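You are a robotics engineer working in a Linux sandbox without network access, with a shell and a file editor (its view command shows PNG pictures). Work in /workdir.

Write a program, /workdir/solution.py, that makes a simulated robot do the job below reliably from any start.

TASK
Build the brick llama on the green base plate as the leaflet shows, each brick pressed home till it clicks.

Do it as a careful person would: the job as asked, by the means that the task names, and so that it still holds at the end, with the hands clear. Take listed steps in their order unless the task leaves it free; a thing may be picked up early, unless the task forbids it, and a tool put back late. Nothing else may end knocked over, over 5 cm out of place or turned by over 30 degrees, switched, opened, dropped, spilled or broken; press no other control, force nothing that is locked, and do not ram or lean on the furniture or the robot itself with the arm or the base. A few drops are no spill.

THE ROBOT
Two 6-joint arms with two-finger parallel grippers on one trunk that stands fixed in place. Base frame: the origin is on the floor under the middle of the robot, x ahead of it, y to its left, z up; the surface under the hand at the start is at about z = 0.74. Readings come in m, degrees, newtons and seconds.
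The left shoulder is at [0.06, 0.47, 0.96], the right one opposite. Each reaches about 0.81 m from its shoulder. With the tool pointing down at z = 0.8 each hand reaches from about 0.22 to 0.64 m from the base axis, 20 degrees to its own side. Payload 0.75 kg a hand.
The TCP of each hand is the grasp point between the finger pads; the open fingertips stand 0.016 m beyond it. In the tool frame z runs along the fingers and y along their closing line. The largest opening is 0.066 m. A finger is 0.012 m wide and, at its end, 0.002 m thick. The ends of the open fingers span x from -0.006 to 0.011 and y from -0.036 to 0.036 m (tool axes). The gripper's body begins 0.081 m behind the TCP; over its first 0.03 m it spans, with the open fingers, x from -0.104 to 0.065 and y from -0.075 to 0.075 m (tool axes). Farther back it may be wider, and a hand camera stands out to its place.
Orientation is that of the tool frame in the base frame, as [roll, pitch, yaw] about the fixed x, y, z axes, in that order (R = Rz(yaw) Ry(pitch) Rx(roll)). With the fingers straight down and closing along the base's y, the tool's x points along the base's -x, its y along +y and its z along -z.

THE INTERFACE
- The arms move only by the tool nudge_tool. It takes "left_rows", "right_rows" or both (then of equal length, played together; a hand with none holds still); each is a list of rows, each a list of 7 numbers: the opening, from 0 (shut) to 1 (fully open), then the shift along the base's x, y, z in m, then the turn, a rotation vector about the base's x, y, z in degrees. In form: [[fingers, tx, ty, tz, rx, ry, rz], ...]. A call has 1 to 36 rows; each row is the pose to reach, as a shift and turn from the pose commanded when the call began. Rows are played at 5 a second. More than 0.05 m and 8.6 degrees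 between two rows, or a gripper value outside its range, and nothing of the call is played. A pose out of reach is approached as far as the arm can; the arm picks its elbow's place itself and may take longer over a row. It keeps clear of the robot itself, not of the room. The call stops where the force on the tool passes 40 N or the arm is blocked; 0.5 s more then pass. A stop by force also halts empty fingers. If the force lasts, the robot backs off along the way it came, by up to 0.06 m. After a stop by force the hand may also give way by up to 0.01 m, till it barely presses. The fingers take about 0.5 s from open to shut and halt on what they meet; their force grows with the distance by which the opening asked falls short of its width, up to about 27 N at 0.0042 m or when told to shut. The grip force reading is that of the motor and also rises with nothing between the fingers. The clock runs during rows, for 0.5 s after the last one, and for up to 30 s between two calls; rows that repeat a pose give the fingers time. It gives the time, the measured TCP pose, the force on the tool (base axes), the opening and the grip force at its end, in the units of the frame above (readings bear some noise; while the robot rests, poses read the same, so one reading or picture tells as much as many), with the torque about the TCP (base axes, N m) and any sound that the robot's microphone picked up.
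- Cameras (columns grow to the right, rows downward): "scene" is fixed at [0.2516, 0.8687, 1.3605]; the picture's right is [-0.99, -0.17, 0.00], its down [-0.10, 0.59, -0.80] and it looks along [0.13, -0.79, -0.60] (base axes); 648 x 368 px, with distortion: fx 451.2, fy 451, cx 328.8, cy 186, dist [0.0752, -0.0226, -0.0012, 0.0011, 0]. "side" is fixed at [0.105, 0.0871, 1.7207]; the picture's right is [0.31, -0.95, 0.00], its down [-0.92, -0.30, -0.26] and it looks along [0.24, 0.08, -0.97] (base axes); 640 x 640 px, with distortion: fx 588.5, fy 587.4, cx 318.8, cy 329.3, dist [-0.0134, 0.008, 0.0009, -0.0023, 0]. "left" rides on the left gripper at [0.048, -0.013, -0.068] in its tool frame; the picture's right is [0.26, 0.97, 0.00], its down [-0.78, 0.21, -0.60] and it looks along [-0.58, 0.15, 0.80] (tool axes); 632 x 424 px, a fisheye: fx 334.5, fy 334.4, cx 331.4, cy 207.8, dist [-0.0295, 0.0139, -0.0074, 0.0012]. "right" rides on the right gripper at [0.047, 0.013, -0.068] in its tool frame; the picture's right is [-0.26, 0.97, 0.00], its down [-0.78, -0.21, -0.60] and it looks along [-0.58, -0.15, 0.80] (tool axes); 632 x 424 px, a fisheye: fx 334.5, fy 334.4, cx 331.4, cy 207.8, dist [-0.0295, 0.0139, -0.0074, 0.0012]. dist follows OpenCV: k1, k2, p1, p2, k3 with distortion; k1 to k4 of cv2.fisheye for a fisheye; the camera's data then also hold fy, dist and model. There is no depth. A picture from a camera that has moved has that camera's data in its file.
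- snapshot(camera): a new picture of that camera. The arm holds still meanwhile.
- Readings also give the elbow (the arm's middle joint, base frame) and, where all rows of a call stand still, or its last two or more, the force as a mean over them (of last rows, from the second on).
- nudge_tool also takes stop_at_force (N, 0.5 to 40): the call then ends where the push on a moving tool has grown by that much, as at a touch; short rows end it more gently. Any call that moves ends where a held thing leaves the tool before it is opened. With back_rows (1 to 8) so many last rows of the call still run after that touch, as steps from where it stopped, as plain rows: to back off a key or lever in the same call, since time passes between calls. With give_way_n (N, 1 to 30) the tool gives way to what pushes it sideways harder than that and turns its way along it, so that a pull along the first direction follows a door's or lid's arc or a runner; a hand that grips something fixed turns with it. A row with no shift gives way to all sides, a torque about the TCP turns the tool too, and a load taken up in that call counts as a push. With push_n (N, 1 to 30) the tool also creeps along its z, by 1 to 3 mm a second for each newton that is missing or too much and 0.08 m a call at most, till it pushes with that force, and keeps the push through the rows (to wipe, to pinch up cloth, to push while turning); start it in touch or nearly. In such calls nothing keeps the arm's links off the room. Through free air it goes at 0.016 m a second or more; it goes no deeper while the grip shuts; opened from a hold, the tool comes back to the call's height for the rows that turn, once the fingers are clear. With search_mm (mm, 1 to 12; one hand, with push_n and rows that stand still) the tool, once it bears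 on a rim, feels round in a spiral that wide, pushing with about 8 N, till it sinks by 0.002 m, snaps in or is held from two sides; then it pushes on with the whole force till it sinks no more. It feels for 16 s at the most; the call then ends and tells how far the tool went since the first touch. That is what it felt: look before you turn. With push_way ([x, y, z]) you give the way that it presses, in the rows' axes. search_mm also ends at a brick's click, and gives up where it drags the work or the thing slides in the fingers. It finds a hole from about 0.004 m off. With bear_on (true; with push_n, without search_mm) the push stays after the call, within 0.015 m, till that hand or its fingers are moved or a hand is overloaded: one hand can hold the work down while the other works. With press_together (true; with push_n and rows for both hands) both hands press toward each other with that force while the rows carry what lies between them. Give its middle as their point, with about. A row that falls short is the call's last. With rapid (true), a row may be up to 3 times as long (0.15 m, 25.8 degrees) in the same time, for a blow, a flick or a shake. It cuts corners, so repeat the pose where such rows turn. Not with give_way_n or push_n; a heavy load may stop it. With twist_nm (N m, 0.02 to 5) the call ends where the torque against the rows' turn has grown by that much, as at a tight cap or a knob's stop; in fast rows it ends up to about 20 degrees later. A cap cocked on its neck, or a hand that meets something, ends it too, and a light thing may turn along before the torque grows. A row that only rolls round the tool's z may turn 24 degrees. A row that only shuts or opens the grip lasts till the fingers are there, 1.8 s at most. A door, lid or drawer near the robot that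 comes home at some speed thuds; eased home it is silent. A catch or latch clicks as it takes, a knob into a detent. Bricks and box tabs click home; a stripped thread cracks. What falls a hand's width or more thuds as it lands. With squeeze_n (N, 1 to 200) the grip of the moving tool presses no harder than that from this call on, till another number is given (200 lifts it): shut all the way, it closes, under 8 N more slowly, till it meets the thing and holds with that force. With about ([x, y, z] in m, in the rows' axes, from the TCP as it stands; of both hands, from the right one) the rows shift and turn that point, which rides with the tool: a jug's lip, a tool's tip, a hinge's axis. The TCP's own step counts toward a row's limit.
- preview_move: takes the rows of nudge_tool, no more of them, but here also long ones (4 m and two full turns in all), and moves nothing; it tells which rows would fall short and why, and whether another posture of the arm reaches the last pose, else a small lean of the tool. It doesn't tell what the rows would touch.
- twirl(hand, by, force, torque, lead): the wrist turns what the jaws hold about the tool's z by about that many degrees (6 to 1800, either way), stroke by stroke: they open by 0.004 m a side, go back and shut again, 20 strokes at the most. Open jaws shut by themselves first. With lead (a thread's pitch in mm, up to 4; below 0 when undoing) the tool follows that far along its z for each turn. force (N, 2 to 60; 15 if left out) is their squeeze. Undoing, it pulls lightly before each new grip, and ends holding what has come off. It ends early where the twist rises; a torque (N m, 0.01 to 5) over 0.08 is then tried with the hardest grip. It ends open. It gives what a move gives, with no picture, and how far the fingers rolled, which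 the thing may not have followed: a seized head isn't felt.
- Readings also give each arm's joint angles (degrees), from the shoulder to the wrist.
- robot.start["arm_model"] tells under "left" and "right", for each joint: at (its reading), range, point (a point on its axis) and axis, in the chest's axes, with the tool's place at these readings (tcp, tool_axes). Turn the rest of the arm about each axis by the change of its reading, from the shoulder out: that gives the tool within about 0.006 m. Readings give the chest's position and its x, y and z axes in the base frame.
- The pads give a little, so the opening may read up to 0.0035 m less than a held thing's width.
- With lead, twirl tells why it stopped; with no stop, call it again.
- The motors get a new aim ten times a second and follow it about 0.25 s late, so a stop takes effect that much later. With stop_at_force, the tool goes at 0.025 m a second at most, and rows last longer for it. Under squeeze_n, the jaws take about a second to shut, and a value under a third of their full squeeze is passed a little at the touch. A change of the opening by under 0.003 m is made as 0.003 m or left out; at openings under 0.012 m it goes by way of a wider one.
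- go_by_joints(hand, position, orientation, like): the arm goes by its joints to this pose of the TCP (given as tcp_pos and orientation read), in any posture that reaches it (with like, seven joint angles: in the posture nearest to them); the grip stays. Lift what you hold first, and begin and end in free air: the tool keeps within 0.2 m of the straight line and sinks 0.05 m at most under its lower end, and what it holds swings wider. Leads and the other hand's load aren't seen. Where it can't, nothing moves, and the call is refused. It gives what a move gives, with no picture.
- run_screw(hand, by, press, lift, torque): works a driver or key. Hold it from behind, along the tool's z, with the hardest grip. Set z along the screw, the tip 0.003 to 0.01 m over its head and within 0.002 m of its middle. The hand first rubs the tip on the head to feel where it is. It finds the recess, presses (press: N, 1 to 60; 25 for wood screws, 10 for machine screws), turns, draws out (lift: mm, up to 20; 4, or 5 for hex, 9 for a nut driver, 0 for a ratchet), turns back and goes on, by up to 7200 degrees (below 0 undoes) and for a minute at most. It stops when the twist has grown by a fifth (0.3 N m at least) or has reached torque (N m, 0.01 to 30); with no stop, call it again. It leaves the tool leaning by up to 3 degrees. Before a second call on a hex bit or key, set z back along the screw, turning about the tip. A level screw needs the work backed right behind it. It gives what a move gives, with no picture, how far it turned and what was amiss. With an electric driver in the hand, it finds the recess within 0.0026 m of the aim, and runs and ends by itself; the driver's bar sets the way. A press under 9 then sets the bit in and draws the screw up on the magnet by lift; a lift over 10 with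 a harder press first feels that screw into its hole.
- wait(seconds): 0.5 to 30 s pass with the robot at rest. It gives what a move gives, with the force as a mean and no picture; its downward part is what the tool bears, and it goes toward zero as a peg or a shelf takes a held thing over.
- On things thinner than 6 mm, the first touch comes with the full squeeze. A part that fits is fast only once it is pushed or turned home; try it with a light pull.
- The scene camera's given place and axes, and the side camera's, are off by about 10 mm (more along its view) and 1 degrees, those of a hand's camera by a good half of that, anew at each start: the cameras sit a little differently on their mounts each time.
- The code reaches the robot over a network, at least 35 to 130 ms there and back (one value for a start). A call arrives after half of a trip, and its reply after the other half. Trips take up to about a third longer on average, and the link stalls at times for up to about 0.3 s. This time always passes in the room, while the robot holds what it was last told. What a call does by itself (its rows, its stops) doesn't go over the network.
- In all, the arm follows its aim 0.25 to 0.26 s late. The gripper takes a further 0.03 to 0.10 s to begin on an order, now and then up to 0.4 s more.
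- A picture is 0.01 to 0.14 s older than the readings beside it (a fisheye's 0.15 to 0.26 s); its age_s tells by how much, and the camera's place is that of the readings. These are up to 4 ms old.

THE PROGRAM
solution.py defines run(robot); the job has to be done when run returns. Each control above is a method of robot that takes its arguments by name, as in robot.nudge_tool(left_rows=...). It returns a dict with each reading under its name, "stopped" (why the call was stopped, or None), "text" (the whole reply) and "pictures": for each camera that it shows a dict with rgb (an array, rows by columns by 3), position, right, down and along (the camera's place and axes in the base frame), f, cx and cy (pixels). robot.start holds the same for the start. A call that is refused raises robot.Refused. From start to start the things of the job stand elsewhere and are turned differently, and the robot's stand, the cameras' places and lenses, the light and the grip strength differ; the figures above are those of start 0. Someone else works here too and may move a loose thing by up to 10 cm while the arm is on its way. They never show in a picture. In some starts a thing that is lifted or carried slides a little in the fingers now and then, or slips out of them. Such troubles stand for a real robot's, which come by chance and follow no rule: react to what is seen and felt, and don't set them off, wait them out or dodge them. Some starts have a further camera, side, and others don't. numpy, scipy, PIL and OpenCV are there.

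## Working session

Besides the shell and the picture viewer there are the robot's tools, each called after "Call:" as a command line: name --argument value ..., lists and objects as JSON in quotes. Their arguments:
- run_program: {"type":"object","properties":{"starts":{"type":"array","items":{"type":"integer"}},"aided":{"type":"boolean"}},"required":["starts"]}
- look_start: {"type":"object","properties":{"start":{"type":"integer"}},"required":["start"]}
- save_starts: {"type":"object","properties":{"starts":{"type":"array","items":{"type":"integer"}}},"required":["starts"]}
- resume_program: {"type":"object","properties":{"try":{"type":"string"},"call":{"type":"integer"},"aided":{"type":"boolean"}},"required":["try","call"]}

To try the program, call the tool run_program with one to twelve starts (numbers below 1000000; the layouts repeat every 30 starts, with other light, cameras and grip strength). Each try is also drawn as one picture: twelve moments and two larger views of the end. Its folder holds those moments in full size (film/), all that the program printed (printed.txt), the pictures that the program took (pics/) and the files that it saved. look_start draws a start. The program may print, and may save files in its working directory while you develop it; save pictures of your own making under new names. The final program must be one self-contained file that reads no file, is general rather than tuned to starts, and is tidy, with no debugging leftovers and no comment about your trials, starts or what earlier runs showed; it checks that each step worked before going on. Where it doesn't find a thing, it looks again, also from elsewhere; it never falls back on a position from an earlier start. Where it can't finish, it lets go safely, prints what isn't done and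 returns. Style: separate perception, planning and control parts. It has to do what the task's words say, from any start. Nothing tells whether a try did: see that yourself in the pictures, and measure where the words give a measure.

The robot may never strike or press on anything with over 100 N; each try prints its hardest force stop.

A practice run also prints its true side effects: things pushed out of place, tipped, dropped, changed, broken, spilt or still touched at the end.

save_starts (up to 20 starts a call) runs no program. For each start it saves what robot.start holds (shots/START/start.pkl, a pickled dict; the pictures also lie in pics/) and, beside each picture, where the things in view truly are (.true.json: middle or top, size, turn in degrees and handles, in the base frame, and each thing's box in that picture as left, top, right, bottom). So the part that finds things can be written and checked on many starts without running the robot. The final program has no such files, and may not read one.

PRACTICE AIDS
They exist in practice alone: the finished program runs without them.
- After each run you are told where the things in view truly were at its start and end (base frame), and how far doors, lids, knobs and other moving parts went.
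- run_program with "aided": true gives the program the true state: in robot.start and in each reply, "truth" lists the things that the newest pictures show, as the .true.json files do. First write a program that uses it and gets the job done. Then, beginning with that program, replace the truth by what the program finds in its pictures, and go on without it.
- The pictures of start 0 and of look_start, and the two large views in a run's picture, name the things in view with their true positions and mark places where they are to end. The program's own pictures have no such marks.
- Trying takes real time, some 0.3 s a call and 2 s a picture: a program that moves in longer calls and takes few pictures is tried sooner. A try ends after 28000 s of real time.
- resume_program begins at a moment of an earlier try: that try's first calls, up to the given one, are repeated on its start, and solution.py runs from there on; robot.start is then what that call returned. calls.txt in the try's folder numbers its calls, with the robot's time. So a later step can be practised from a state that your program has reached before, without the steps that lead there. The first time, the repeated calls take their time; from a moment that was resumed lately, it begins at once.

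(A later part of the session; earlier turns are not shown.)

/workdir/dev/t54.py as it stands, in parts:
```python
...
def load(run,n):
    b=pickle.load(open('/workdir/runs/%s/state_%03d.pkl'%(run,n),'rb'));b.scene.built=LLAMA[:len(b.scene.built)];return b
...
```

```bash
cd /workdir && cat runs/040_start82/notes.txt | cut -c1-220 | head -32; grep -n -i "heard" runs/040_start82/calls.txt | cut -c1-200 | head; ls runs/040_start82; cat dev/dev.py
```

```text
cal [-0.85 -0.34  0.25  3.33  0.16 -0.69]   0.05   0.82   0.97  -0.26   0.38   0.23
cal [ 0.86  0.13  0.06 -1.16  1.2   0.95]   0.25   0.20   0.58  -0.35  -0.21  -0.20
misfit 1.18 leaflet 0.656 missing [] n 14 plate (array([436.44,  57.68, 745.89]), np.float64(89.1073842642112))
c32 t102 r190 left brown 2x2 step 0 lean 0 skew 0 [342.  46.] -> [437.  74.] head -91
INJECT drop brown 2x2 [436.  71. 804.]
Mishap: dropped on purpose.
sweep c43 missing ['brown 2x2'] True
  look #3 [436.  71.] missing ['brown 2x2'] True
c45 t161 r240 left brown 2x2 step 0 lean 0 skew 0 [436.  74.] -> [437.  74.] head -91
  #5 0.1 0.0 3.7 -1.0 -0.5 -0.0 q63 pl 
    press 18 [ 1.5 -0.6 14.6] gap 0.0304
  #6 0.1 -0.0 0.7 -1.0 -0.4 0.0 q62 pl 
    press 23 [ 1.8 -1.4 21.1] gap 0.0304
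  #7 0.1 -0.0 0.6 -0.8 0.1 0.1 q61 pl 
    press 28 [-3.   2.6 25. ] gap 0.0304
  #8 0.0 -0.1 0.2 -0.4 0.2 0.1 q62 pl 
    press 33 [ 2.3 -2.5 31.7] gap 0.0304
  #9 0.0 -0.1 0.3 -0.4 0.2 0.2 q61 pl 
    press 18 [-0.6  0.2 18.2] gap 0.0304
  #10 0.0 -0.1 0.3 -0.2 0.4 0.1 q62 pl 
    press 23 [ 3.  -2.5 25.2] gap 0.0304
  #11 0.0 -0.1 0.3 -0.3 0.3 0.1 q62 pl 
    press 28 [-2.8  5.5 25.2] gap 0.0304
  #12 0.0 -0.1 0.2 -0.3 0.2 0.1 q62 pl 
    press 33 [ 2.7 -3.3 33.3] gap 0.0304
  #13 0.0 -0.1 0.2 -0.3 0.3 0.1 q62 pl 
    press 18 [ 0.   0.1 16.5] gap 0.0304
  #14 0.0 -0.1 0.3 -0.4 0.3 0.1 q63 pl 
    press 23 [ 2.  -2.1 24.3] gap 0.0304
  #15 0.0 -0.1 0.2 -0.4 0.2 0.2 q62 pl 
    press 28 [-3.8  3.7 24.4] gap 0.0304
  #16 0.0 -0.1 0.2 -0.4 0.1 0.2 q63 pl 
calls.txt
film
film.png
log.pkl
notes.txt
pics
printed.txt
shots.pkl
solution.py
state_032.pkl
state_043.pkl
state_045.pkl
state_087.pkl
state_110.pkl
state_133.pkl
state_158.pkl
state_180.pkl
from t6 import *
import os,lib,traceback
LOG=[];T0=time.time()
OUT=[]
def note(*a): OUT.append(' '.join(map(str,a)));print(OUT[-1],file=open('notes.txt','a'))
lib.print=note
def f1(d): return ' '.join('%.1f'%v for v in np.r_[d[:3]*1e3,d[3:]/DEG])
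class DArm(Arm):
    tag='';n=0
    def play(s,aims):
        a0=s.angles.copy()
        try: super().play(aims)
        finally:
            DArm.clock=s.reply['clock']
            LOG.append(dict(kind='move',side=s.side,a0=a0,aims=np.array(aims),a=s.angles.copy(),F=s.reply[s.side+'_ft_force'],gap=s.gap,text=s.reply['text'],tool=s.tool))
    def call(s,control,**kw):
        rep=super().call(control,**kw);DArm.clock=rep.get('clock',getattr(DArm,'clock',0));ex=[e for e in extra(rep) if 'picture' not in e]
        if 'camera' in kw: DArm.truth=rep.get('truth');ex=[e for e in ex if 'heard' in e]
        if ex: note('    t%.0f'%DArm.clock,[f.name for f in traceback.extract_stack() if f.filename.endswith('lib.py') and f.name not in('play','send','follow','call')][-1],[e[:200] for e in ex])
        return rep
    def land(s,goal,origin,touching=False):
        super().land(goal,origin,touching);DArm.le=(s.tool-goal)[:3,3]*1e3;LOG[-1]['land']=(touching,DArm.le)
    def press(s,force,point,**kw):
        super().press(force,point,**kw)
        if norm(force)>2: note('    press %.0f'%norm(force),s.force,'gap',s.gap)
    def look(s):
        p=super().look();DArm.n+=1;DArm.last=p;q=copy.copy(p);q.image=cv2.imencode('.png',np.uint8(p.image+0.5))[1]
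        LOG.append(dict(kind='pic',n=DArm.n,pic=q,tool=s.tool,state=copy.deepcopy((DArm.b.scene.plate,len(DArm.b.scene.built),DArm.b.load and (DArm.b.load.kind,DArm.b.load.place),[(t.kind,t.place) for t in DArm.b.scene.loose])),truth=DArm.truth));return p
QS={}
_fh=lib.fit_held
def fh(*a):
    f=_fh(*a);QS['held']=f.quality();d=difference(a[3],f.place)
    if f.quality()<0.4 or norm(d[:3])>2*MM or norm(d[3:])>3*DEG: note('    held #%d q%.2f moved'%(DArm.n,f.quality()),f1(d))
    return f
lib.fit_held=fh
class Abort(Exception): pass
LIMIT=dict(real=1700,mishaps=6,moves=60,sweeps=4)
class Counting:
    def __init__(s,r): s.r=r;s.calls=0;s.start=r.start;s.Refused=r.Refused
    def __getattr__(s,k):
        f=getattr(s.r,k)
        def g(**kw):
            if time.time()-T0>LIMIT['real'] or sum(l.startswith('Mishap') for l in OUT)>=LIMIT['mishaps']: raise Abort()
            s.calls+=1;return f(**kw)
        return g
lib.Arm=DArm
class DBuilder(Builder):
    def __init__(s,robot):
        s.robot=Counting(robot);super().__init__(s.robot);DArm.b=s
    def misalignment(s,step):
        p=s.scene.plate;e=super().misalignment(step);d=difference(p,s.scene.plate);note('  #%d'%DArm.n,f1(difference(s.scene.plate@step.place,s.arm.tool@s.load.place)),'q%.0f'%(QS['held']*100),'pl',f1(d) if norm(d[:3])>1.2*MM or norm(d[3:])>0.6*DEG else '');return e
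    def pick(s,m):
        r=super().pick(m)
        if r and m.grasp.skew>0.01: note('    gap after skew %.1f'%(s.arm.gap*1e3))
        return r
    def release(s,room):
        super().release(room)
        if s.watch and len(s.scene.built)>6: tower(s)
    watch=False
    def sweep(s,done):
        s.dump('state_%03d.pkl'%s.robot.calls);note('sweep c%d'%s.robot.calls,'missing',list(map(str,s.scene.missing())),s.scene.plate_seen);LIMIT['sweeps']-=1
        if LIMIT['sweeps']<0: raise Abort()
        super().sweep(done)
    def look_at(s,spot,heading):
        p=super().look_at(spot,heading);note('  look #%d'%DArm.n if p else '  no view',(spot[:2]*1e3).round(),'missing',list(map(str,s.scene.missing())),s.scene.plate_seen);return p
    def dump(s,name):
        rs=[a.robot for a in s.arms.values()];r=s.robot;s.robot=None
        for a in s.arms.values(): a.robot=None;a.reply={k:v for k,v in a.reply.items() if k!='pictures'}
        s.ncalls=r.calls;pickle.dump(s,open(name,'wb'));s.robot=r
        for a in s.arms.values(): a.robot=r
    @staticmethod
    def resume(robot,name):
        s=pickle.load(open(name,'rb'));s.robot=Counting(robot);s.robot.calls=s.ncalls;DArm.b=s
        s.scene.built=LLAMA[:len(s.scene.built)]
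        if not hasattr(s,"ear"): s.ear=Ear();s.ear.fast=len(s.scene.built)
        for a in s.arms.values(): a.robot=s.robot;a.ear=s.ear
        return s
    def carry_out(s,m):
        s.dump('state_%03d.pkl'%s.robot.calls)
        LIMIT['moves']-=1
        if LIMIT['moves']<0: raise Abort()
        note('c%d t%.0f r%.0f'%(s.robot.calls,getattr(DArm,'clock',0),time.time()-T0),m.side,m.brick.kind if m.brick else 'PLATE','step %d'%LLAMA.index(m.step) if m.step else 'stage','lean %.0f skew %.0f'%(m.grasp.lean/DEG,m.grasp.skew/DEG),(m.place[:2,3]*1e3).round(),'->',(m.goal[:2,3]*1e3).round(),'head %.0f'%wrapd(yaw_of(m.goal@m.grasp.tool)/DEG+180))
        super().carry_out(m)
    def survey(s):
        shots=super().survey()
        for a in s.arms.values(): note('cal',a.eye.errors[:6]/DEG,fmt(a.eye.errors[6:]))
        note('misfit %.2f'%s.misfit,'leaflet %.3f'%s.scene.leaflet_x,'missing',list(map(str,s.scene.missing())),'n',len(s.scene.loose),'plate',None if s.scene.plate is None else (s.scene.plate[:3,3]*1e3,yaw_of(s.scene.plate)/DEG))
        pickle.dump(shots,open('shots.pkl','wb'));return shots
def wrapd(a): return (a+180)%360-180
def save():
    pickle.dump(LOG,open('log.pkl','wb'))
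    print('moves',sum(l[0]=='c' and l[1]!='a' for l in OUT),'pics',DArm.n,'pops',sum('pop' in l for l in OUT),'looks',sum('look #' in l for l in OUT),'real %.0f'%(time.time()-T0));print('\n'.join([l[:130] for l in OUT if l.startswith(('Mishap','DONE','The')) or 'thud' in l][-8:]))
def unpack(e):
    p=copy.copy(e['pic']);p.image=np.float32(cv2.imdecode(p.image,1));return p
def drive(b,survey=True):
    try: b.build();b.withdraw();note('DONE',len(b.scene.built))
    except Abort: note('The run was aborted',len(b.scene.built))
    except Exception: traceback.print_exc(limit=-3,file=sys.stdout)
    save();sys.stdout.flush()
def tower(b,cam='scene'):
    tr=b.robot.snapshot(camera=cam).get('truth') or []
    note('   truth',' '.join('%s:%.0f,%.0f,%.0f/%s'%(str(tkind(t)).replace(' ',''),*(np.array(t['centre'])*1e3),t['tilt']) for t in sorted(tr,key=lambda t:t['centre'][2]) if tkind(t) and t['centre'][2]>0.8 and 'red' not in t['name'] and 'round' not in t['name']))
def anti(brick):
    shape,axes=brick.kind.shape,brick.place[:3,:3];tilt=tilt_of(brick.place)
    lines=[unit(np.cross(axes[:,2],UP))] if tilt>20*DEG else [axes[:,0],axes[:,1]]
    point=np.r_[brick.middle[:2],max(brick.middle[2]-5*MM,BOARD_Z+3*MM)]
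    for line in lines:
        width=np.ptp(shape.corners@axes.T@line)
        for sign,lean in grid([1,-1],LEANS[abs(LEANS)>20*DEG]):
            heading=np.arctan2(sign*line[1],sign*line[0])-np.pi/2;g=grasp_at(point,heading,lean,width)
            turn=tool_axes(heading,lean-78*DEG*np.sign(lean))@g.tool[:3,:3].T@axes
            if width<50*MM and tilt_of(turn)>tilt+60*DEG: yield replace(g,tool=inv(brick.place)@g.tool),turn
def scramble(b,names):
    """dev only: tips bricks over (a name twice: upside down)"""
    keep=lib.turnovers;last=None
    for name in names:
        lib.turnovers=anti
        c=sorted([t for t in b.scene.loose if str(t.kind)==name],key=lambda t:(t.upright,norm(t.middle[:2]-[0.38,0.15])))
        m=next(filter(None,(b.planner.turn_over(t) for t in c)),None);lib.turnovers=keep
        if m is None: note('no way to tip',name);continue
        try: b.carry_out(m)
        except Mishap as e: note('scramble mishap',e);b.recover()
        LIMIT['sweeps']+=1;b.sweep(lambda:not b.scene.missing())
        note('  now',[(str(t.kind),(t.middle*1e3).round().tolist(),round(tilt_of(t.place)/DEG),round(t.quality,2),round(t.evidence)) for t in b.scene.loose if not t.upright])
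def inject(plan):
    """dev only: lets the load go during the nth loaded travel, at that share of the way"""
    count=[0];keep=DBuilder.travel
    def travel(s,goal):
        if s.load and len(s.load.parts)==1:
            count[0]+=1
            if count[0] in plan:
                arm=s.arm;path=Room(s.scene).route(arm.kinematics,arm.tool,goal,s.load.width,s.load.points())
                arm.follow(path[:max(2,int(len(path)*plan[count[0]]))]);arm.grip(s.load.width+5*MM,rows=2);arm.grip(0,rows=4)
                note('INJECT drop',s.load.kind,(arm.tool[:3,3]*1e3).round());raise Mishap('dropped on purpose')
        keep(s,goal)
    DBuilder.travel=travel;LIMIT.update(real=3000,mishaps=16,sweeps=16)
def drop_now(s):
    arm=s.arm;arm.grip(s.load.width+5*MM,rows=2);arm.grip(0,rows=4)
    note('INJECT drop',s.load.kind,(arm.tool[:3,3]*1e3).round());raise Mishap('dropped on purpose')
def inject_seat(plan):
    """dev only: lets the brick of these steps go from the hover over its seat (9: from 30 mm, 2.5: from 16 mm)"""
    def seated(s,step,height):
        k=LLAMA.index(step)
        if k in plan and abs(plan[k]*MM-height)<1e-6:
            if plan.pop(k)<5: s.arm.straight(Builder.seated(s,step,16*MM))
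            drop_now(s)
        return Builder.seated(s,step,height)
    DBuilder.seated=seated;LIMIT.update(real=3000,mishaps=16,sweeps=16)
def try_move(b,m):
    try: b.carry_out(m)
    except Mishap as e: note('test mishap',e);b.recover()
    LIMIT['sweeps']+=1;b.sweep(lambda:not b.scene.missing())
def fetch_test(b,name,pred):
    p=b.planner
    for t in sorted([t for t in b.scene.loose if str(t.kind)==name and t.upright],key=lambda t:norm(t.middle[:2]-[0.42,0.1])):
        room=Room(b.scene,[t]);opts=[(0,s,g) for g in fetching_grasps(t.kind.shape) if pred(g) for s in p.arms]
        for m in p.ways_to_pick(t,room,opts):
            for goal in p.free_goals(m.side,m.grasp,t.kind.shape,np.eye(4),t.middle,room):
                note('TEST',name);try_move(b,replace(m,goal=goal));return
    note('no way to test',name)
def tip_test(b,name,axis):
    p=b.planner;t=[t for t in b.scene.loose if str(t.kind)==name][0];sh=t.kind.shape;room=Room(b.scene,[t]);ways=[]
    for g in (fallen_grasps(t) if not t.upright else grasps_of(sh)):
        line=(t.place@g.tool)[:3,1]
        if abs(line@t.place[:3,axis])>0.9 and abs(g.lean)>28*DEG: ways.append((g,rot(line*np.sign(g.lean)*78*DEG)@t.place[:3,:3]))
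    for side,g,turn in p.ways_to_handle(t,room,ways):
        for goal in p.free_goals(side,g,sh,sh.resting(turn),t.middle,room):
            note('TIP',name);try_move(b,Move(side,t,t.place,g,goal));note('  now',[(str(t.kind),(t.middle*1e3).round().tolist(),round(tilt_of(t.place)/DEG)) for t in b.scene.loose if not t.upright]);return
    note('no way to tip',name)
```

```bash
cd /workdir && sed -n 36,70p runs/040_start82/calls.txt | cut -c1-200; cat runs/040_start82/solution.py; cat runs/040_start82/printed.txt | tail -30 | cut -c1-300; cat > dev/t60.py <<'E'
from dev import *
L=pickle.load(open('runs/040_start82/log.pkl','rb'))
for i,e in enumerate(L):
    if e['kind']=='move' and ('heard' in e['text'] or 'sound' in e['text']): print(i,e['text'][:600])
print([e['text'] for e in L if e['kind']=='move'][45])
E
python3 dev/t60.py
```

```text
36 142.9 s nudge_tool
37 144.8 s nudge_tool
38 149.1 s nudge_tool
39 149.1 s snapshot
40 151.4 s nudge_tool
41 153.0 s nudge_tool
42 154.5 s nudge_tool
43 155.9 s nudge_tool
44 160.7 s nudge_tool
45 160.7 s snapshot
46 169.3 s nudge_tool
47 169.4 s snapshot
48 174.5 s nudge_tool
49 176.3 s nudge_tool
50 176.3 s snapshot
51 178.5 s nudge_tool
52 178.6 s snapshot
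53 180.8 s nudge_tool
54 180.8 s snapshot
55 183.0 s nudge_tool
56 183.0 s snapshot
57 185.2 s nudge_tool
58 185.3 s snapshot
59 186.7 s nudge_tool
60 188.1 s nudge_tool
61 189.9 s nudge_tool
62 191.8 s nudge_tool
63 191.9 s snapshot
64 194.1 s nudge_tool
65 194.2 s snapshot
66 196.3 s nudge_tool
67 196.4 s snapshot
68 198.6 s nudge_tool
69 198.7 s snapshot
70 200.1 s nudge_tool
import sys; sys.path.insert(0,'/workdir/dev')
from dev import *
def run(robot):
    b=DBuilder(robot)
    if '81' in os.getcwd():
        LIMIT.update(real=3000,mishaps=12,sweeps=8)
        b.survey();b.search()
        sk=lambda g,d: abs(g.skew/DEG-d)<1
        cross=lambda g: abs(g.tool[0,1])>0.9
        fetch_test(b,'white slope',lambda g: cross(g) and sk(g,0) and abs(g.lean)>39*DEG)
        fetch_test(b,'white slope',lambda g: cross(g) and sk(g,30) and abs(g.lean)>39*DEG)
        fetch_test(b,'white slope',lambda g: not cross(g) and sk(g,30) and abs(g.lean)>39*DEG)
        fetch_test(b,'white 2x6',lambda g: sk(g,42) and abs(g.lean)>39*DEG)
        fetch_test(b,'red 2x2',lambda g: sk(g,30) and abs(g.lean)>50*DEG)
        fetch_test(b,'white 2x2',lambda g: sk(g,0) and abs(g.lean)>50*DEG)
        fetch_test(b,'brown 1x2',lambda g: sk(g,42) and abs(g.lean)>39*DEG)
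        fetch_test(b,'beige 2x3',lambda g: sk(g,42) and abs(g.lean)>39*DEG)
        tip_test(b,'white 2x6',1);tip_test(b,'white 2x6',2)
    else:
        inject_seat({0:9,1:2.5,3:9,4:2.5,5:9,7:9,9:2.5,12:9})
    drive(b)
moves 2 pics 71 pops 1 looks 51 real 1011
Mishap: dropped on purpose.
Mishap: the plate is not where it was.
Mishap: the left arm did not get there: stopped in row 12 (left hand): the force on the tool passed its limit at 40 N (the reading
Mishap: the left arm did not get there: stopped in row 12 (left hand): the force on the tool passed its limit at 50 N (the reading
Mishap: the plate is not to be seen.
Mishap: the plate is not to be seen.
DONE 0
145 clock: 502.1
left_tcp_pos: [0.3104, 0.155, 0.7857]
left_orientation: [179.0, -0.3, 118.5]
left_ft_force: [-8.0, 11.8, 33.5]
left_wrist_torque: [0.36, 0.45, -0.2]
left_finger_gap: 0.0309
left_grasp_force: 33.0
left_joint angles: [52.0, 27.6, 0.0, 107.6, -1.4, 45.0, -8.6]
left_elbow: [0.178, 0.3189, 1.1979]
right_tcp_pos: [0.2976, -0.4803, 1.0045]
right_orientation: [-176.9, 0.9, 180.0]
right_ft_force: [0.1, 0.4, 0.0]
right_wrist_torque: [-0.05, -0.01, 0.01]
right_finger_gap: 0.053
right_grasp_force: 0.1
right_joint angles: [0.2, -22.6, 0.0, 123.3, -3.2, 78.5, 0.8]
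right_elbow: [0.0001, -0.47, 1
clock: 198.6
left_tcp_pos: [0.4365, 0.064, 0.7779]
left_orientation: [177.8, 0.4, 88.8]
left_ft_force: [2.7, -3.3, 33.3]
left_mean force: [2.32, -2.49, 32.2]
left_wrist_torque: [0.29, 0.24, -0.02]
left_finger_gap: 0.0304
left_grasp_force: 32.7
left_joint angles: [47.7, 52.0, 0.0, 61.8, -1.5, 64.6, -42.9]
left_elbow: [0.2439, 0.2679, 1.098]
right_tcp_pos: [0.2974, -0.4801, 1.0044]
right_orientation: [-176.9, 0.9, 180.0]
right_ft_force: [0.4, 0.0, 0.3]
right_mean force: [-0.21, 0.01, 0.25]
right_wrist_torque: [-0.02, -0.02, 0.0]
right_finger_gap: 0.053
right_grasp_force: 0.0
right_joint angles: [0.2, -22.6, 0.0, 123.3, -3.2, 78.5, 0.8]
right_elbow: [0.0001, -0.47, 1.2599]
left joints allow a turn about the tool's z of: [130.0, -210.0]
chest position: [-0.0003, 0.0, 0.9599]
chest axes: [[1.0, 0.0, 0.0005], [0.0, 1.0, 0.0001], [-0.0005, -0.0001, 1.0]]
```

View /workdir/runs/040_start82/film.png

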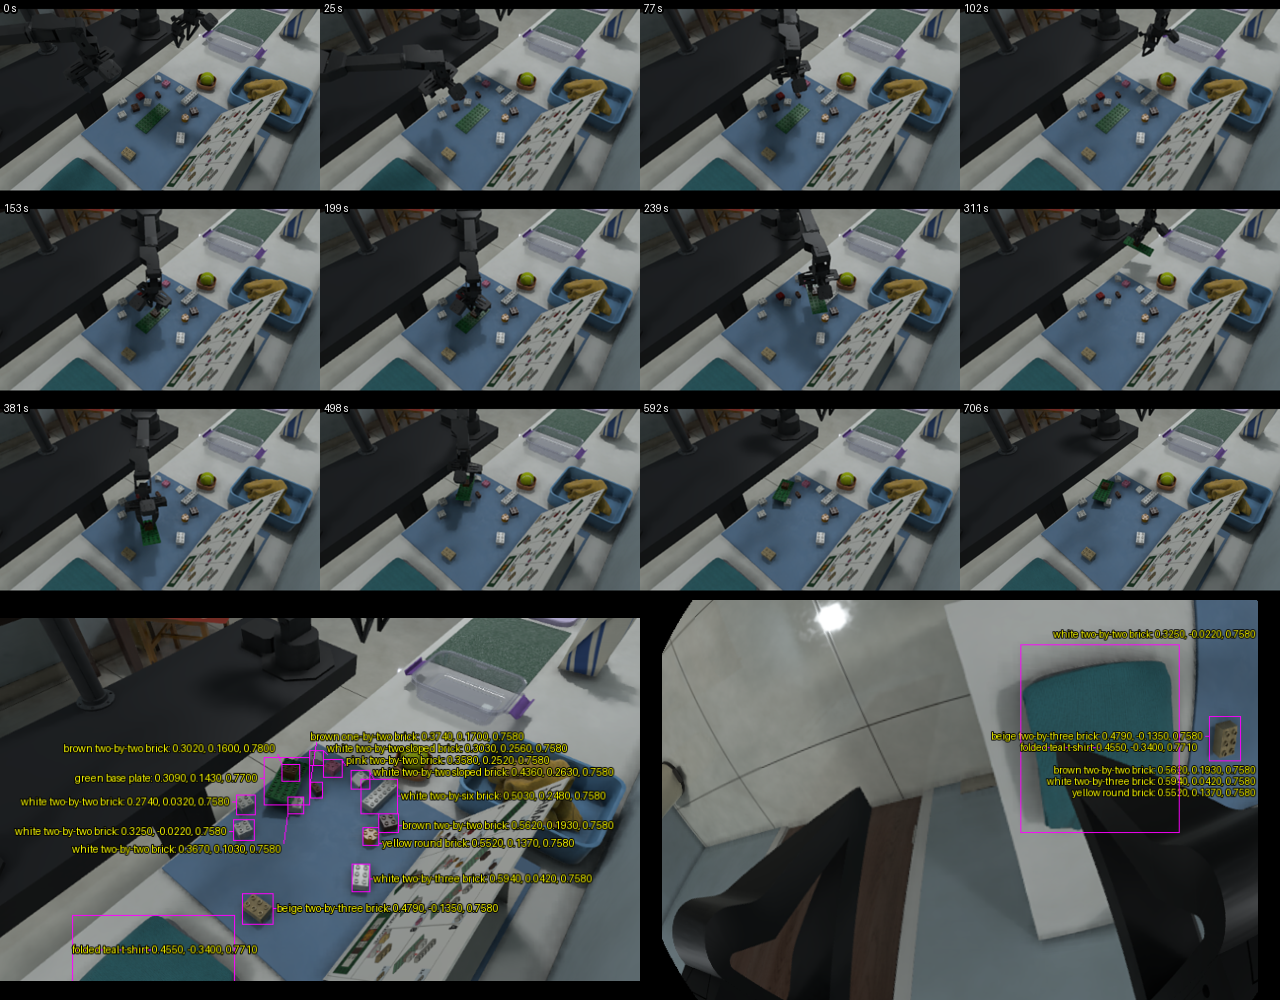

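```bash
cd /workdir && cat runs/040_start81/notes.txt | cut -c1-200 | sed -n 22,110p; cat dev/show.py
```

```text
c71 t243 r308 left white 2x6 stage lean -40 skew 42 [305. 161.] -> [305. 180.] head -90
    gap after skew 30.6
sweep c81 missing [] True
  look #12 [305. 180.] missing [] True
no way to test red 2x2
TEST white 2x2
c83 t284 r344 right white 2x2 stage lean 52 skew 0 [473. -51.] -> [ 485. -120.] head 30
    held #14 q0.58 moved -2.8 -0.2 -1.9 -0.5 -7.1 -0.1
sweep c95 missing [] True
  look #15 [ 485. -120.] missing [] True
TEST brown 1x2
c97 t333 r399 left brown 1x2 stage lean 40 skew 42 [465. 195.] -> [440. 210.] head 0
    gap after skew 14.6
    held #17 q0.59 moved -1.8 -0.2 1.4 -0.5 -0.1 -0.3
sweep c108 missing [] True
  look #18 [440. 210.] missing [] True
TEST beige 2x3
c110 t373 r437 right beige 2x3 stage lean -40 skew 42 [406. -85.] -> [395. -90.] head -120
    gap after skew 31.0
    held #20 q0.28 moved 1.8 0.2 2.3 -1.1 -0.7 -1.0
sweep c121 missing [] True
  look #21 [395. -90.] missing [] True
TIP white 2x6
c123 t411 r476 left white 2x6 stage lean -30 skew 0 [305. 194.] -> [311. 180.] head -179
sweep c134 missing ['white 2x6'] True
  look #24 [311. 180.] missing ['white 2x6'] True
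  now [('white 2x6', [391.0, 181.0, 760.0], 179)]
no way to tip white 2x6
c137 t458 r531 left white 2x6 stage lean -24 skew 0 [391. 181.] -> [340. 188.] head -120
sweep c147 missing ['white 2x6'] True
  look #27 [340. 188.] missing ['white 2x6'] True
c149 t509 r583 left white 2x6 stage lean -24 skew 0 [307. 136.] -> [330. 187.] head 59
sweep c159 missing ['white 2x6'] True
  look #30 [330. 187.] missing ['white 2x6'] True
  look #31 [330. 187.] missing ['white 2x6'] True
  look #32 [320. 190.] missing ['white 2x6'] True
c165 t589 r693 right white slope stage lean 24 skew 0 [532. -18.] -> [320. -15.] head 60
    held #34 q0.61 moved 2.0 -0.0 0.7 -0.3 -0.7 -0.2
c176 t628 r721 left brown 2x2 step 0 lean 8 skew 0 [287. -93.] -> [427.  85.] head -81
    held #36 q0.62 moved -2.1 -0.3 0.5 -0.3 0.9 0.1
  #37 1.0 -0.2 8.7 0.2 -0.2 0.1 q62 pl 
  #38 -0.3 -0.4 4.2 0.3 0.3 0.3 q60 pl 
    t661 press ['heard: click']
    press 18 [ 4.9 -3.9 13.1] gap 0.0304
  #39 -0.1 0.1 0.3 0.2 0.3 0.1 q63 pl 
c195 t667 r755 left brown 2x2 step 1 lean 8 skew 0 [340.  62.] -> [438.  23.] head -81
  #42 0.1 -0.0 9.1 0.3 -0.0 -0.2 q60 pl 
  #43 -0.1 0.1 3.9 0.1 0.4 -0.2 q59 pl 
    t692 press ['heard: click']
    press 18 [ 5.1 -6.6 17.8] gap 0.0304
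  #44 -0.0 0.1 0.1 0.2 0.3 -0.1 q58 pl 
c213 t698 r792 right white 2x2 step 2 lean -16 skew 0 [ 486. -118.] -> [439.  23.] head -171
  #47 -0.3 -0.2 9.5 0.7 -0.1 -0.2 q64 pl 
  #48 -1.2 -1.1 4.1 -0.0 0.1 -0.1 q63 pl 
  #49 -0.2 -0.3 2.6 -0.0 0.1 0.2 q64 pl 
    t734 press ['heard: click']
    press 18 [ 3.7  7.9 18.1] gap 0.0304
  #50 -0.3 -0.0 -0.1 -0.1 0.3 0.1 q63 pl 
c234 t740 r838 left white 2x2 step 3 lean 16 skew 0 [579. 112.] -> [429.  86.] head -81
  #53 0.6 0.5 8.9 0.2 -0.1 -0.1 q69 pl 
  #54 0.2 0.0 3.8 -0.0 0.1 0.3 q70 pl -0.8 -0.7 0.6 -0.0 0.1 -0.1
    t774 press ['heard: click']
    press 18 [ 4.  -3.2 16.6] gap 0.0304
  #55 0.3 0.2 0.4 -0.1 0.1 0.3 q69 pl 
c253 t780 r882 left white 2x6 step 4 lean 8 skew 0 [363. 244.] -> [434.  55.] head -81
sweep c255 missing ['white 2x6'] True
  look #57 [363. 244.] missing ['white 2x6'] True
c257 t798 r915 left white 2x6 stage lean 16 skew 0 [354. 248.] -> [335. 180.] head 60
c259 t816 r936 left white 2x6 step 4 lean 0 skew 0 [352. 238.] -> [434.  55.] head -81
sweep c261 missing ['white 2x6'] True
  look #60 [352. 238.] missing ['white 2x6'] True
  look #61 [352. 238.] missing ['white 2x6'] True
c265 t870 r1008 left white 2x6 step 4 lean 0 skew 0 [358. 243.] -> [434.  55.] head -81
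sweep c267 missing ['white 2x6'] True
  look #63 [358. 243.] missing ['white 2x6'] True
  look #64 [358. 243.] missing ['white 2x6'] True
  look #65 [320. 190.] missing ['white 2x6'] True
c273 t918 r1081 left white 2x6 step 4 lean 8 skew 0 [363. 244.] -> [434.  55.] head -81
sweep c275 missing ['white 2x6'] True
  look #67 [363. 244.] missing ['white 2x6'] True
c277 t960 r1123 left white 2x6 stage lean -24 skew 0 [358. 218.] -> [321. 182.] head -124
c280 t979 r1151 left white 2x6 stage lean -24 skew 0 [330. 232.] -> [321. 182.] head -124
c282 t999 r1177 left white 2x6 stage lean 24 skew 0 [358. 218.] -> [339. 182.] head 26
sweep c284 missing ['white 2x6'] True
  look #71 [358. 218.] missing ['white 2x6'] True
c286 t1032 r1241 left white 2x6 step 4 lean 0 skew 0 [359. 244.] -> [434.  55.] head -81
sweep c288 missing ['white 2x6'] True
  look #73 [359. 244.] missing ['white 2x6'] True
  look #74 [359. 244.] missing ['white 2x6'] True
from dev import *
def show(run,ns,cols=3,crop=(140,60,560,424),k=2,scale=0.6,over=True):
    L=pickle.load(open('/workdir/runs/%s/log.pkl'%run,'rb'));P={e['n']:e for e in L if e['kind']=='pic'};ims=[]
    for n in ns:
        e=P[n];p=unpack(e);img=canvas(p,k);plate,nb,load,loose=P.get(n+1,e)['state']
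        if over and plate is not None: draw(p,model_outline(LLAMA[:nb]),plate,img,k,(0,255,0))
        if over and load: draw(p,load[0].shape.outline,e['tool']@load[1],img,k,(0,0,255))
        x0,y0,x1,y1=crop;img=img[y0*k:y1*k,x0*k:x1*k].copy();cv2.putText(img,str(n),(5,30),0,1,(0,255,255),2);ims.append(img)
    tile(ims,cols,scale=scale)
if __name__=='__main__':
    a=sys.argv;show(a[1],[int(x) for x in a[2].split(',')],**eval('dict(%s)'%(a[3] if len(a)>3 else '')))
```

View /workdir/runs/040_start81/film.png

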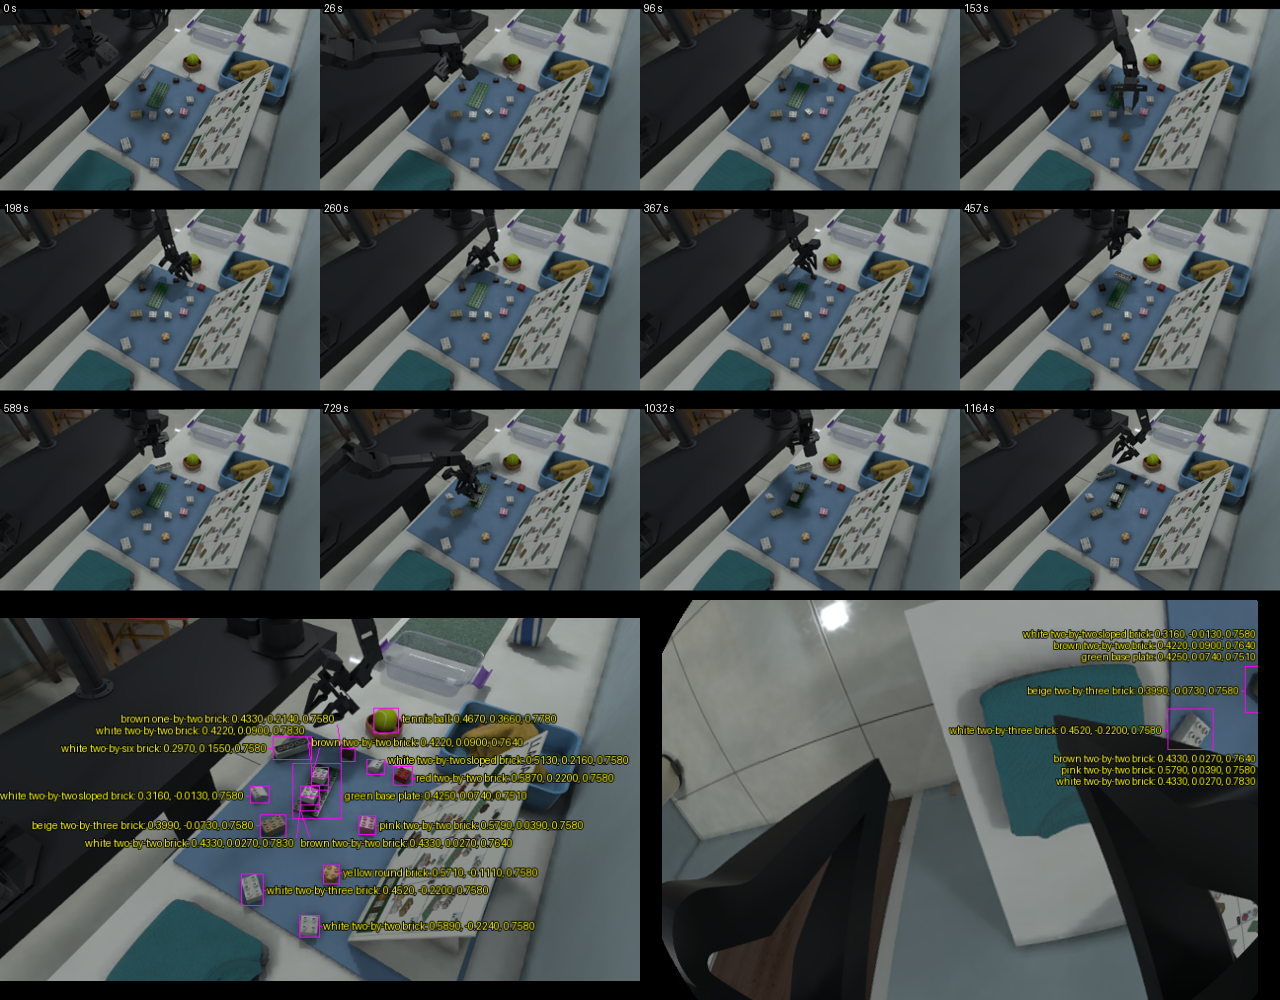

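```bash
cd /workdir && python3 dev/show.py 040_start81 27,30,31,32,57,65 "cols=3,crop=(0,0,632,424),scale=.4,over=False"
```

```text
(no output)
```

View /workdir/v/a.png

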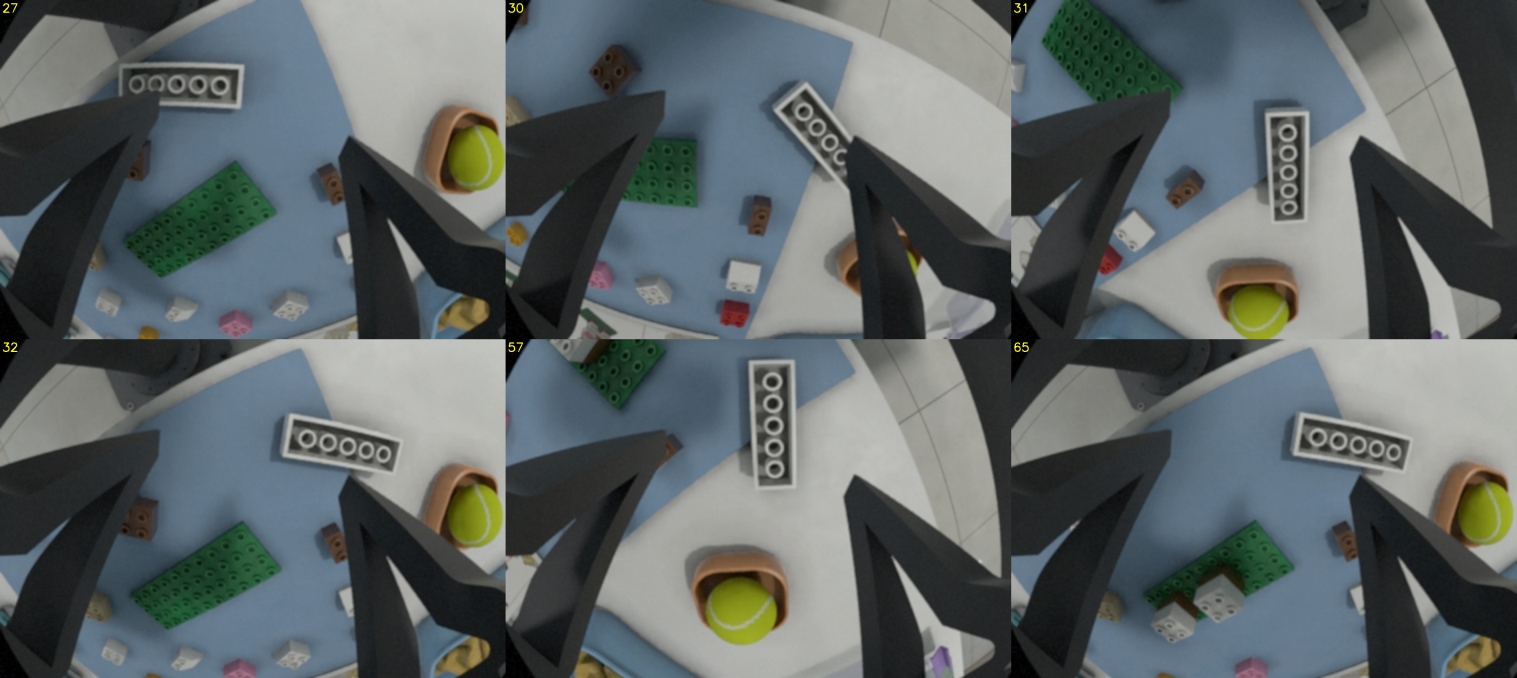

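```bash
cd /workdir && cat src/c_fit.py
```

```text
# =============================================================================
# Perception
# =============================================================================

def sample(image, pixels):
    """The image's values at fractional pixels; zero outside it."""
    flat = pixels.reshape(-1, 2).astype(np.float32)
    padded = np.r_[flat, np.zeros((1024 - len(flat) % 1024, 2), np.float32)].reshape(-1, 1024, 2)
    values = cv2.remap(image, padded, None, cv2.INTER_LINEAR, borderMode=cv2.BORDER_CONSTANT)
    return values.reshape(-1, *image.shape[2:])[:len(flat)].reshape(pixels.shape[:-1] + image.shape[2:])


def hidden(points, eye, planes, margin=-0.3 * MM):
    """Which points a convex solid, grown by the margin, hides from the eye."""
    here = points @ planes[:, :3].T + planes[:, 3] - margin
    there = planes[:, :3] @ eye + planes[:, 3] - margin
    with np.errstate(divide="ignore", invalid="ignore"):
        crossing = here / (here - there)
    enters = np.where(here > 0, np.where(there < 0, crossing, 2), 0).max(1)
    leaves = np.where((here <= 0) & (there > 0), crossing, 1).min(1)
    return enters < leaves


def facing(outline, eye):
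    """The part of an outline that its own thing does not hide from the eye."""
    sight = unit(eye - outline.points)
    outward, axial = ((v * sight).sum(1) for v in (outline.outward, np.cross(outline.outward, outline.tangents)))
    clear = np.select([outline.kinds == FOOT, outline.kinds == HOLE, outline.kinds == LIMB],
                      [outward > 0.25, abs(axial) > 0.25, abs(outward) < 0.09], True)
    for planes in outline.solids:
        clear[clear] = ~hidden(outline.points[clear], eye, planes)
    return outline.only(clear)


def camera_pose(data):
    return pose(data["position"], rotvec(np.array([data["right"], data["down"], data["along"]]).T))


# Colours as red, blue and brightness against the play board's, in the terms of hue_of: plain, in shade and in glare.
PALETTE = {"board": [(0, 0, 0)], "black": [(0.23, -0.20, -0.45)], "teal": [(-0.40, -0.20, 0)],
           "green": [(-0.66, -0.73, -0.10)], "red": [(1.30, -0.21, -0.32)],
           "white": [(0.23, -0.22, 0.06), (0.21, -0.20, -0.12)], "beige": [(0.33, -0.47, 0), (0.30, -0.43, -0.16)],
           "pink": [(0.70, 0.02, -0.04), (0.80, -0.02, -0.20)], "yellow": [(0.57, -1.35, -0.05), (0.50, -0.85, -0.08)],
           "brown": [(0.54, -0.41, -0.27), (0.37, -0.22, -0.38), (0.40, -0.24, -0.16)]}
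COLOUR_NAMES = np.array([name for name, hues in PALETTE.items() for _ in hues])
COLOUR_HUES = np.concatenate(list(PALETTE.values()))


def hue_of(rgb):
    red, green, blue = np.moveaxis(np.log(np.asarray(rgb, float) + 8), -1, 0)
    return np.stack([red - green, blue - green, 0.3 * green], -1)


def board_hue(data):
    """The hue of the blue play board, which tells the camera's colour cast."""
    hues = hue_of(np.asarray(data["rgb"])[::4, ::4]).reshape(-1, 3)
    hue = np.array([-0.28, 0.2, 1.42])
    for width in (0.2, 0.12):
        alike = hues[norm(hues - hue) < width]
        hue = np.median(alike, 0) if len(alike) > 200 else hue
    return hue


class Picture:
    """A picture of a hand's fisheye camera, taken from a pose, with the solids that are in the way."""

    def __init__(self, data, eye, blockers=(), cast=None):
        self.focal = np.array([data["f"], data["fy"]])
        self.centre = np.array([data["cx"], data["cy"]])
        self.distortion = np.r_[np.array(data["dist"])[::-1], 1]
        self.image = cv2.GaussianBlur(np.asarray(data["rgb"], np.float32), (0, 0), 0.7)
        self.size = np.array(self.image.shape[1::-1])
        self.eye = eye
        self.blockers = list(blockers)
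        self.cast = board_hue(data) if cast is None else cast

    def behind(self, solids):
        """The same picture with more in the way."""
        other = copy.copy(self)
        other.blockers = self.blockers + list(solids)
        return other

    def colours(self, rgb):
        return COLOUR_NAMES[norm((hue_of(rgb) - self.cast)[..., None, :] - COLOUR_HUES).argmin(-1)]

    def colours_at(self, points):
        return self.colours(sample(self.image, self.project(points)))

    def project(self, points):
        local = (points - self.eye[:3, 3]) @ self.eye[:3, :3]
        radius = np.hypot(local[..., 0], local[..., 1]) + 1e-12
        angle = np.minimum(np.arctan2(radius, local[..., 2]), 1.4)
        scale = angle * np.polyval(self.distortion, angle * angle) / radius
        return local[..., :2] * scale[..., None] * self.focal + self.centre

    def rays(self, pixels):
        offset = (pixels - self.centre) / self.focal
        angle = bent = norm(offset) + 1e-12
        for _ in range(8):
            angle = bent / np.polyval(self.distortion, angle * angle)
        local = np.concatenate([offset * (np.sin(angle) / bent)[..., None], np.cos(angle)[..., None]], -1)
        return local @ self.eye[:3, :3].T

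    def on_plane(self, pixels, z):
        rays = self.rays(pixels)
        return self.eye[:3, 3] + rays * ((z - self.eye[2, 3]) / np.minimum(rays[..., 2], -1e-3))[..., None]

    def shows(self, points, margin=1 * MM):
        """Which points are in the frame and not behind a blocker."""
        pixels = self.project(points)
        clear = ((pixels > 4) & (pixels < self.size - 5)).all(-1)
        for planes in self.blockers:
            clear[clear] = ~hidden(points[clear], self.eye[:3, 3], planes, margin)
        return clear

    def visible(self, outline, place):
        """The part of an outline that can be seen when its thing is at that place."""
        seen = facing(outline, apply(inv(place), self.eye[:3, 3]))
        return seen.only(self.shows(apply(place, seen.points)))

    def across(self, outline, place):
        """The pixels of an outline and the directions across its edges there, pointing outward."""
        pixels = self.project(apply(place, outline.points))
        along = unit(self.project(apply(place, outline.points + 1e-4 * outline.tangents)) - pixels)
        out = self.project(apply(place, outline.points + 1e-4 * outline.outward)) - pixels
        normals = along[..., ::-1] * [-1, 1]
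        return pixels, normals * np.where((out * normals).sum(-1) < 0, -1, 1)[..., None]

    def find_edges(self, pixels, normals, kinds, reach):
        """How far along each normal the picture's nearest strong edge lies, and its clearness from 0 to 1."""
        steps = np.arange(-reach - 1, reach + 1.01, 0.5)
        line = pixels[:, None] + steps[None, :, None] * normals[:, None]
        aside = (normals[:, ::-1] * [-1, 1])[:, None]
        profile = sum(sample(self.image, line + k * aside) for k in (-1, 0, 1)) / 3
        profile /= profile.mean((1, 2), keepdims=True) + 20
        strength = edge_strength(profile[:, 2:] - profile[:, :-2], kinds[:, None])
        steps = steps[2:-2]
        before, here, after = strength[:, :-2], strength[:, 1:-1], strength[:, 2:]
        peaks = np.where((here >= before) & (here > after), np.maximum(here, 0), 0)
        best = np.arange(len(pixels)), np.argmax(peaks * np.exp(-(steps / reach) ** 2), 1)
        curve = np.minimum(before[best] - 2 * here[best] + after[best], -1e-6)
        offsets = steps[best[1]] + np.clip(0.25 * (before[best] - after[best]) / curve, -0.5, 0.5)
        return offsets, clearness(peaks[best])


def edge_strength(change, kinds):
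    """A hole is darker than what is around it and a stud's rim is brighter; other edges may be either."""
    brighter = change.mean(-1)
    return np.where(kinds == HOLE, brighter, np.where(kinds == RIM, -brighter, np.sqrt((change ** 2).mean(-1))))


def clearness(strength):
    strength = np.maximum(strength, 0)
    return strength ** 2 / (strength ** 2 + 0.04 ** 2)


EDGE_TRUST = np.array([1.0, 1.0, 0.6, 0.3, 1.0])
CHANCE = 0.3


@dataclass
class Fit:
    """Where an outline fits, how sure that is, and how well each of its visible points agrees."""

    place: np.ndarray
    information: np.ndarray
    seen: Outline
    agreement: np.ndarray

    def quality(self, which=slice(None)):
        trust = EDGE_TRUST[self.seen.kinds[which]]
        return float(trust @ self.agreement[which] / (trust.sum() + 3))

    def evidence(self):
        return float(EDGE_TRUST[self.seen.kinds] @ (self.agreement - CHANCE))


def spread(shift, height, tilt, turn):
    """The information matrix of a guess that is off by about these mm and degrees."""
    return np.diag(np.r_[np.array([shift, shift, height]) * MM, np.array([tilt, tilt, turn]) * DEG] ** -2.0)


def claims(pixels, normals, kinds, offsets):
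    """The share that each point of an outline has in the edge that it found; a nearer point takes it away."""
    found = pixels + offsets[:, None] * normals
    pairs = KDTree(pixels).query_pairs(10, output_type="ndarray")
    own, other = np.r_[pairs, pairs[:, ::-1]].T
    step = found[own] - pixels[other]
    across = abs((step * normals[other]).sum(1))
    rival = (abs((normals[own] * normals[other]).sum(1)) > 0.9) & (norm(step) ** 2 - across ** 2 < 6 ** 2)
    rival &= (kinds[other] != FOOT) & (kinds[own] + kinds[other] != HOLE + RIM)
    taken = np.bincount(own, rival & (across < abs(offsets[own]) - 0.5), len(pixels)) > 0
    shared = np.bincount(own, rival * ~taken[other] * np.exp(-(norm(found[own] - found[other]) / 3) ** 2), len(pixels))
    return ~taken / (1 + shared)


def fit_outline(views, guess, prior, reaches=(6, 4, 3, 2, 2)):
    """Moves a guessed pose till the outline lies on the edges of the pictures; views are (picture, outline)."""
    place = guess
    for reach in reaches:
        found = []
        for picture, outline in views:
            seen = picture.visible(outline, place)
            pixels, normals = picture.across(seen, place)
            offsets, clear = picture.find_edges(pixels, normals, seen.kinds, reach)
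            trust = clear * EDGE_TRUST[seen.kinds] * claims(pixels, normals, seen.kinds, offsets)
            found.append((picture, seen, normals, (pixels * normals).sum(1) + offsets, clear, trust))
        for width in (0.5, 0.33, 0.25):
            information, pull, agreement = prior.copy(), prior @ difference(place, guess), []
            for picture, seen, normals, goal, clear, trust in found:
                points = apply(place, seen.points)
                at, *nudged = [(picture.project(points + 1e-5 * step) * normals).sum(1)
                               for step in (np.zeros(3), *place[:3, :3].T)]
                slope = (np.array(nudged) - at).T * 1e5
                tolerance = np.hypot(width * reach, 0.2 * MM * norm(slope))
                slope = np.c_[slope, np.cross(seen.points, slope)]
                error = goal - at
                weight = trust / (1 + (error / tolerance) ** 2) ** 2 / (reach / 2) ** 2
                information += slope.T @ (slope * weight[:, None])
                pull += slope.T @ (weight * error)
                agreement.append(clear * np.exp(-error ** 2))
            step = np.linalg.solve(information, pull)
            place = place @ pose(step[:3], step[3:])
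    seen = found[0][1] if len(found) == 1 else Outline.joined([entry[1] for entry in found])
    return Fit(place, information, seen, np.concatenate(agreement))


def fit_among(picture, outline, expected, guesses, prior):
    """The best fit that starts from the expected pose or from the most promising of a stack of guesses."""
    seen = picture.visible(outline, expected)
    seen = seen.only(slice(None, None, len(seen.points) // 250 + 1))
    _, normals = picture.across(seen, expected)
    pixels = picture.project(apply(guesses, seen.points))
    soft = cv2.GaussianBlur(picture.image, (0, 0), 1.3)
    outer, inner = (sample(soft, pixels + step * normals) for step in (2, -2))
    change = (outer - inner) / ((outer + inner).mean(-1, keepdims=True) + 40)
    scores = clearness(edge_strength(change, seen.kinds)) @ EDGE_TRUST[seen.kinds]
    starts = [expected, *guesses[np.argsort(-scores)[:2]]]
    return max((fit_outline([(picture, outline)], start, prior) for start in starts), key=Fit.evidence)


def fit_mount(shots, nominal):
    """The camera's pose on the hand, from pictures of the dark fingers; shots are (picture data, gap)."""
    views = [(Picture(data, nominal), finger_outline(gap)) for data, gap in shots]
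    steps = np.arange(-14, 14.1, 2) * MM
    shifts = grid(steps, steps, steps)
    places = np.tile(np.eye(4), (len(shifts), 1, 1))
    places[:, :3, 3] = shifts
    score = -(norm(shifts) / (60 * MM)) ** 2
    for picture, outline in views:
        pixels, normals = picture.across(outline.only(slice(None, None, 2)), places)
        light = np.log(picture.image.max(2) + 10)
        score += np.clip(sample(light, pixels + 6 * normals) - sample(light, pixels - 6 * normals), -0.5, 0.5).mean(1)
    fits = [fit_outline(views, places[i], spread(5, 5, 0.5, 0.5), (8, 5, 3, 2, 2)) for i in np.argsort(-score)[:6]]
    best = max(fits, key=Fit.quality)
    return inv(best.place) @ nominal, best.quality()
```

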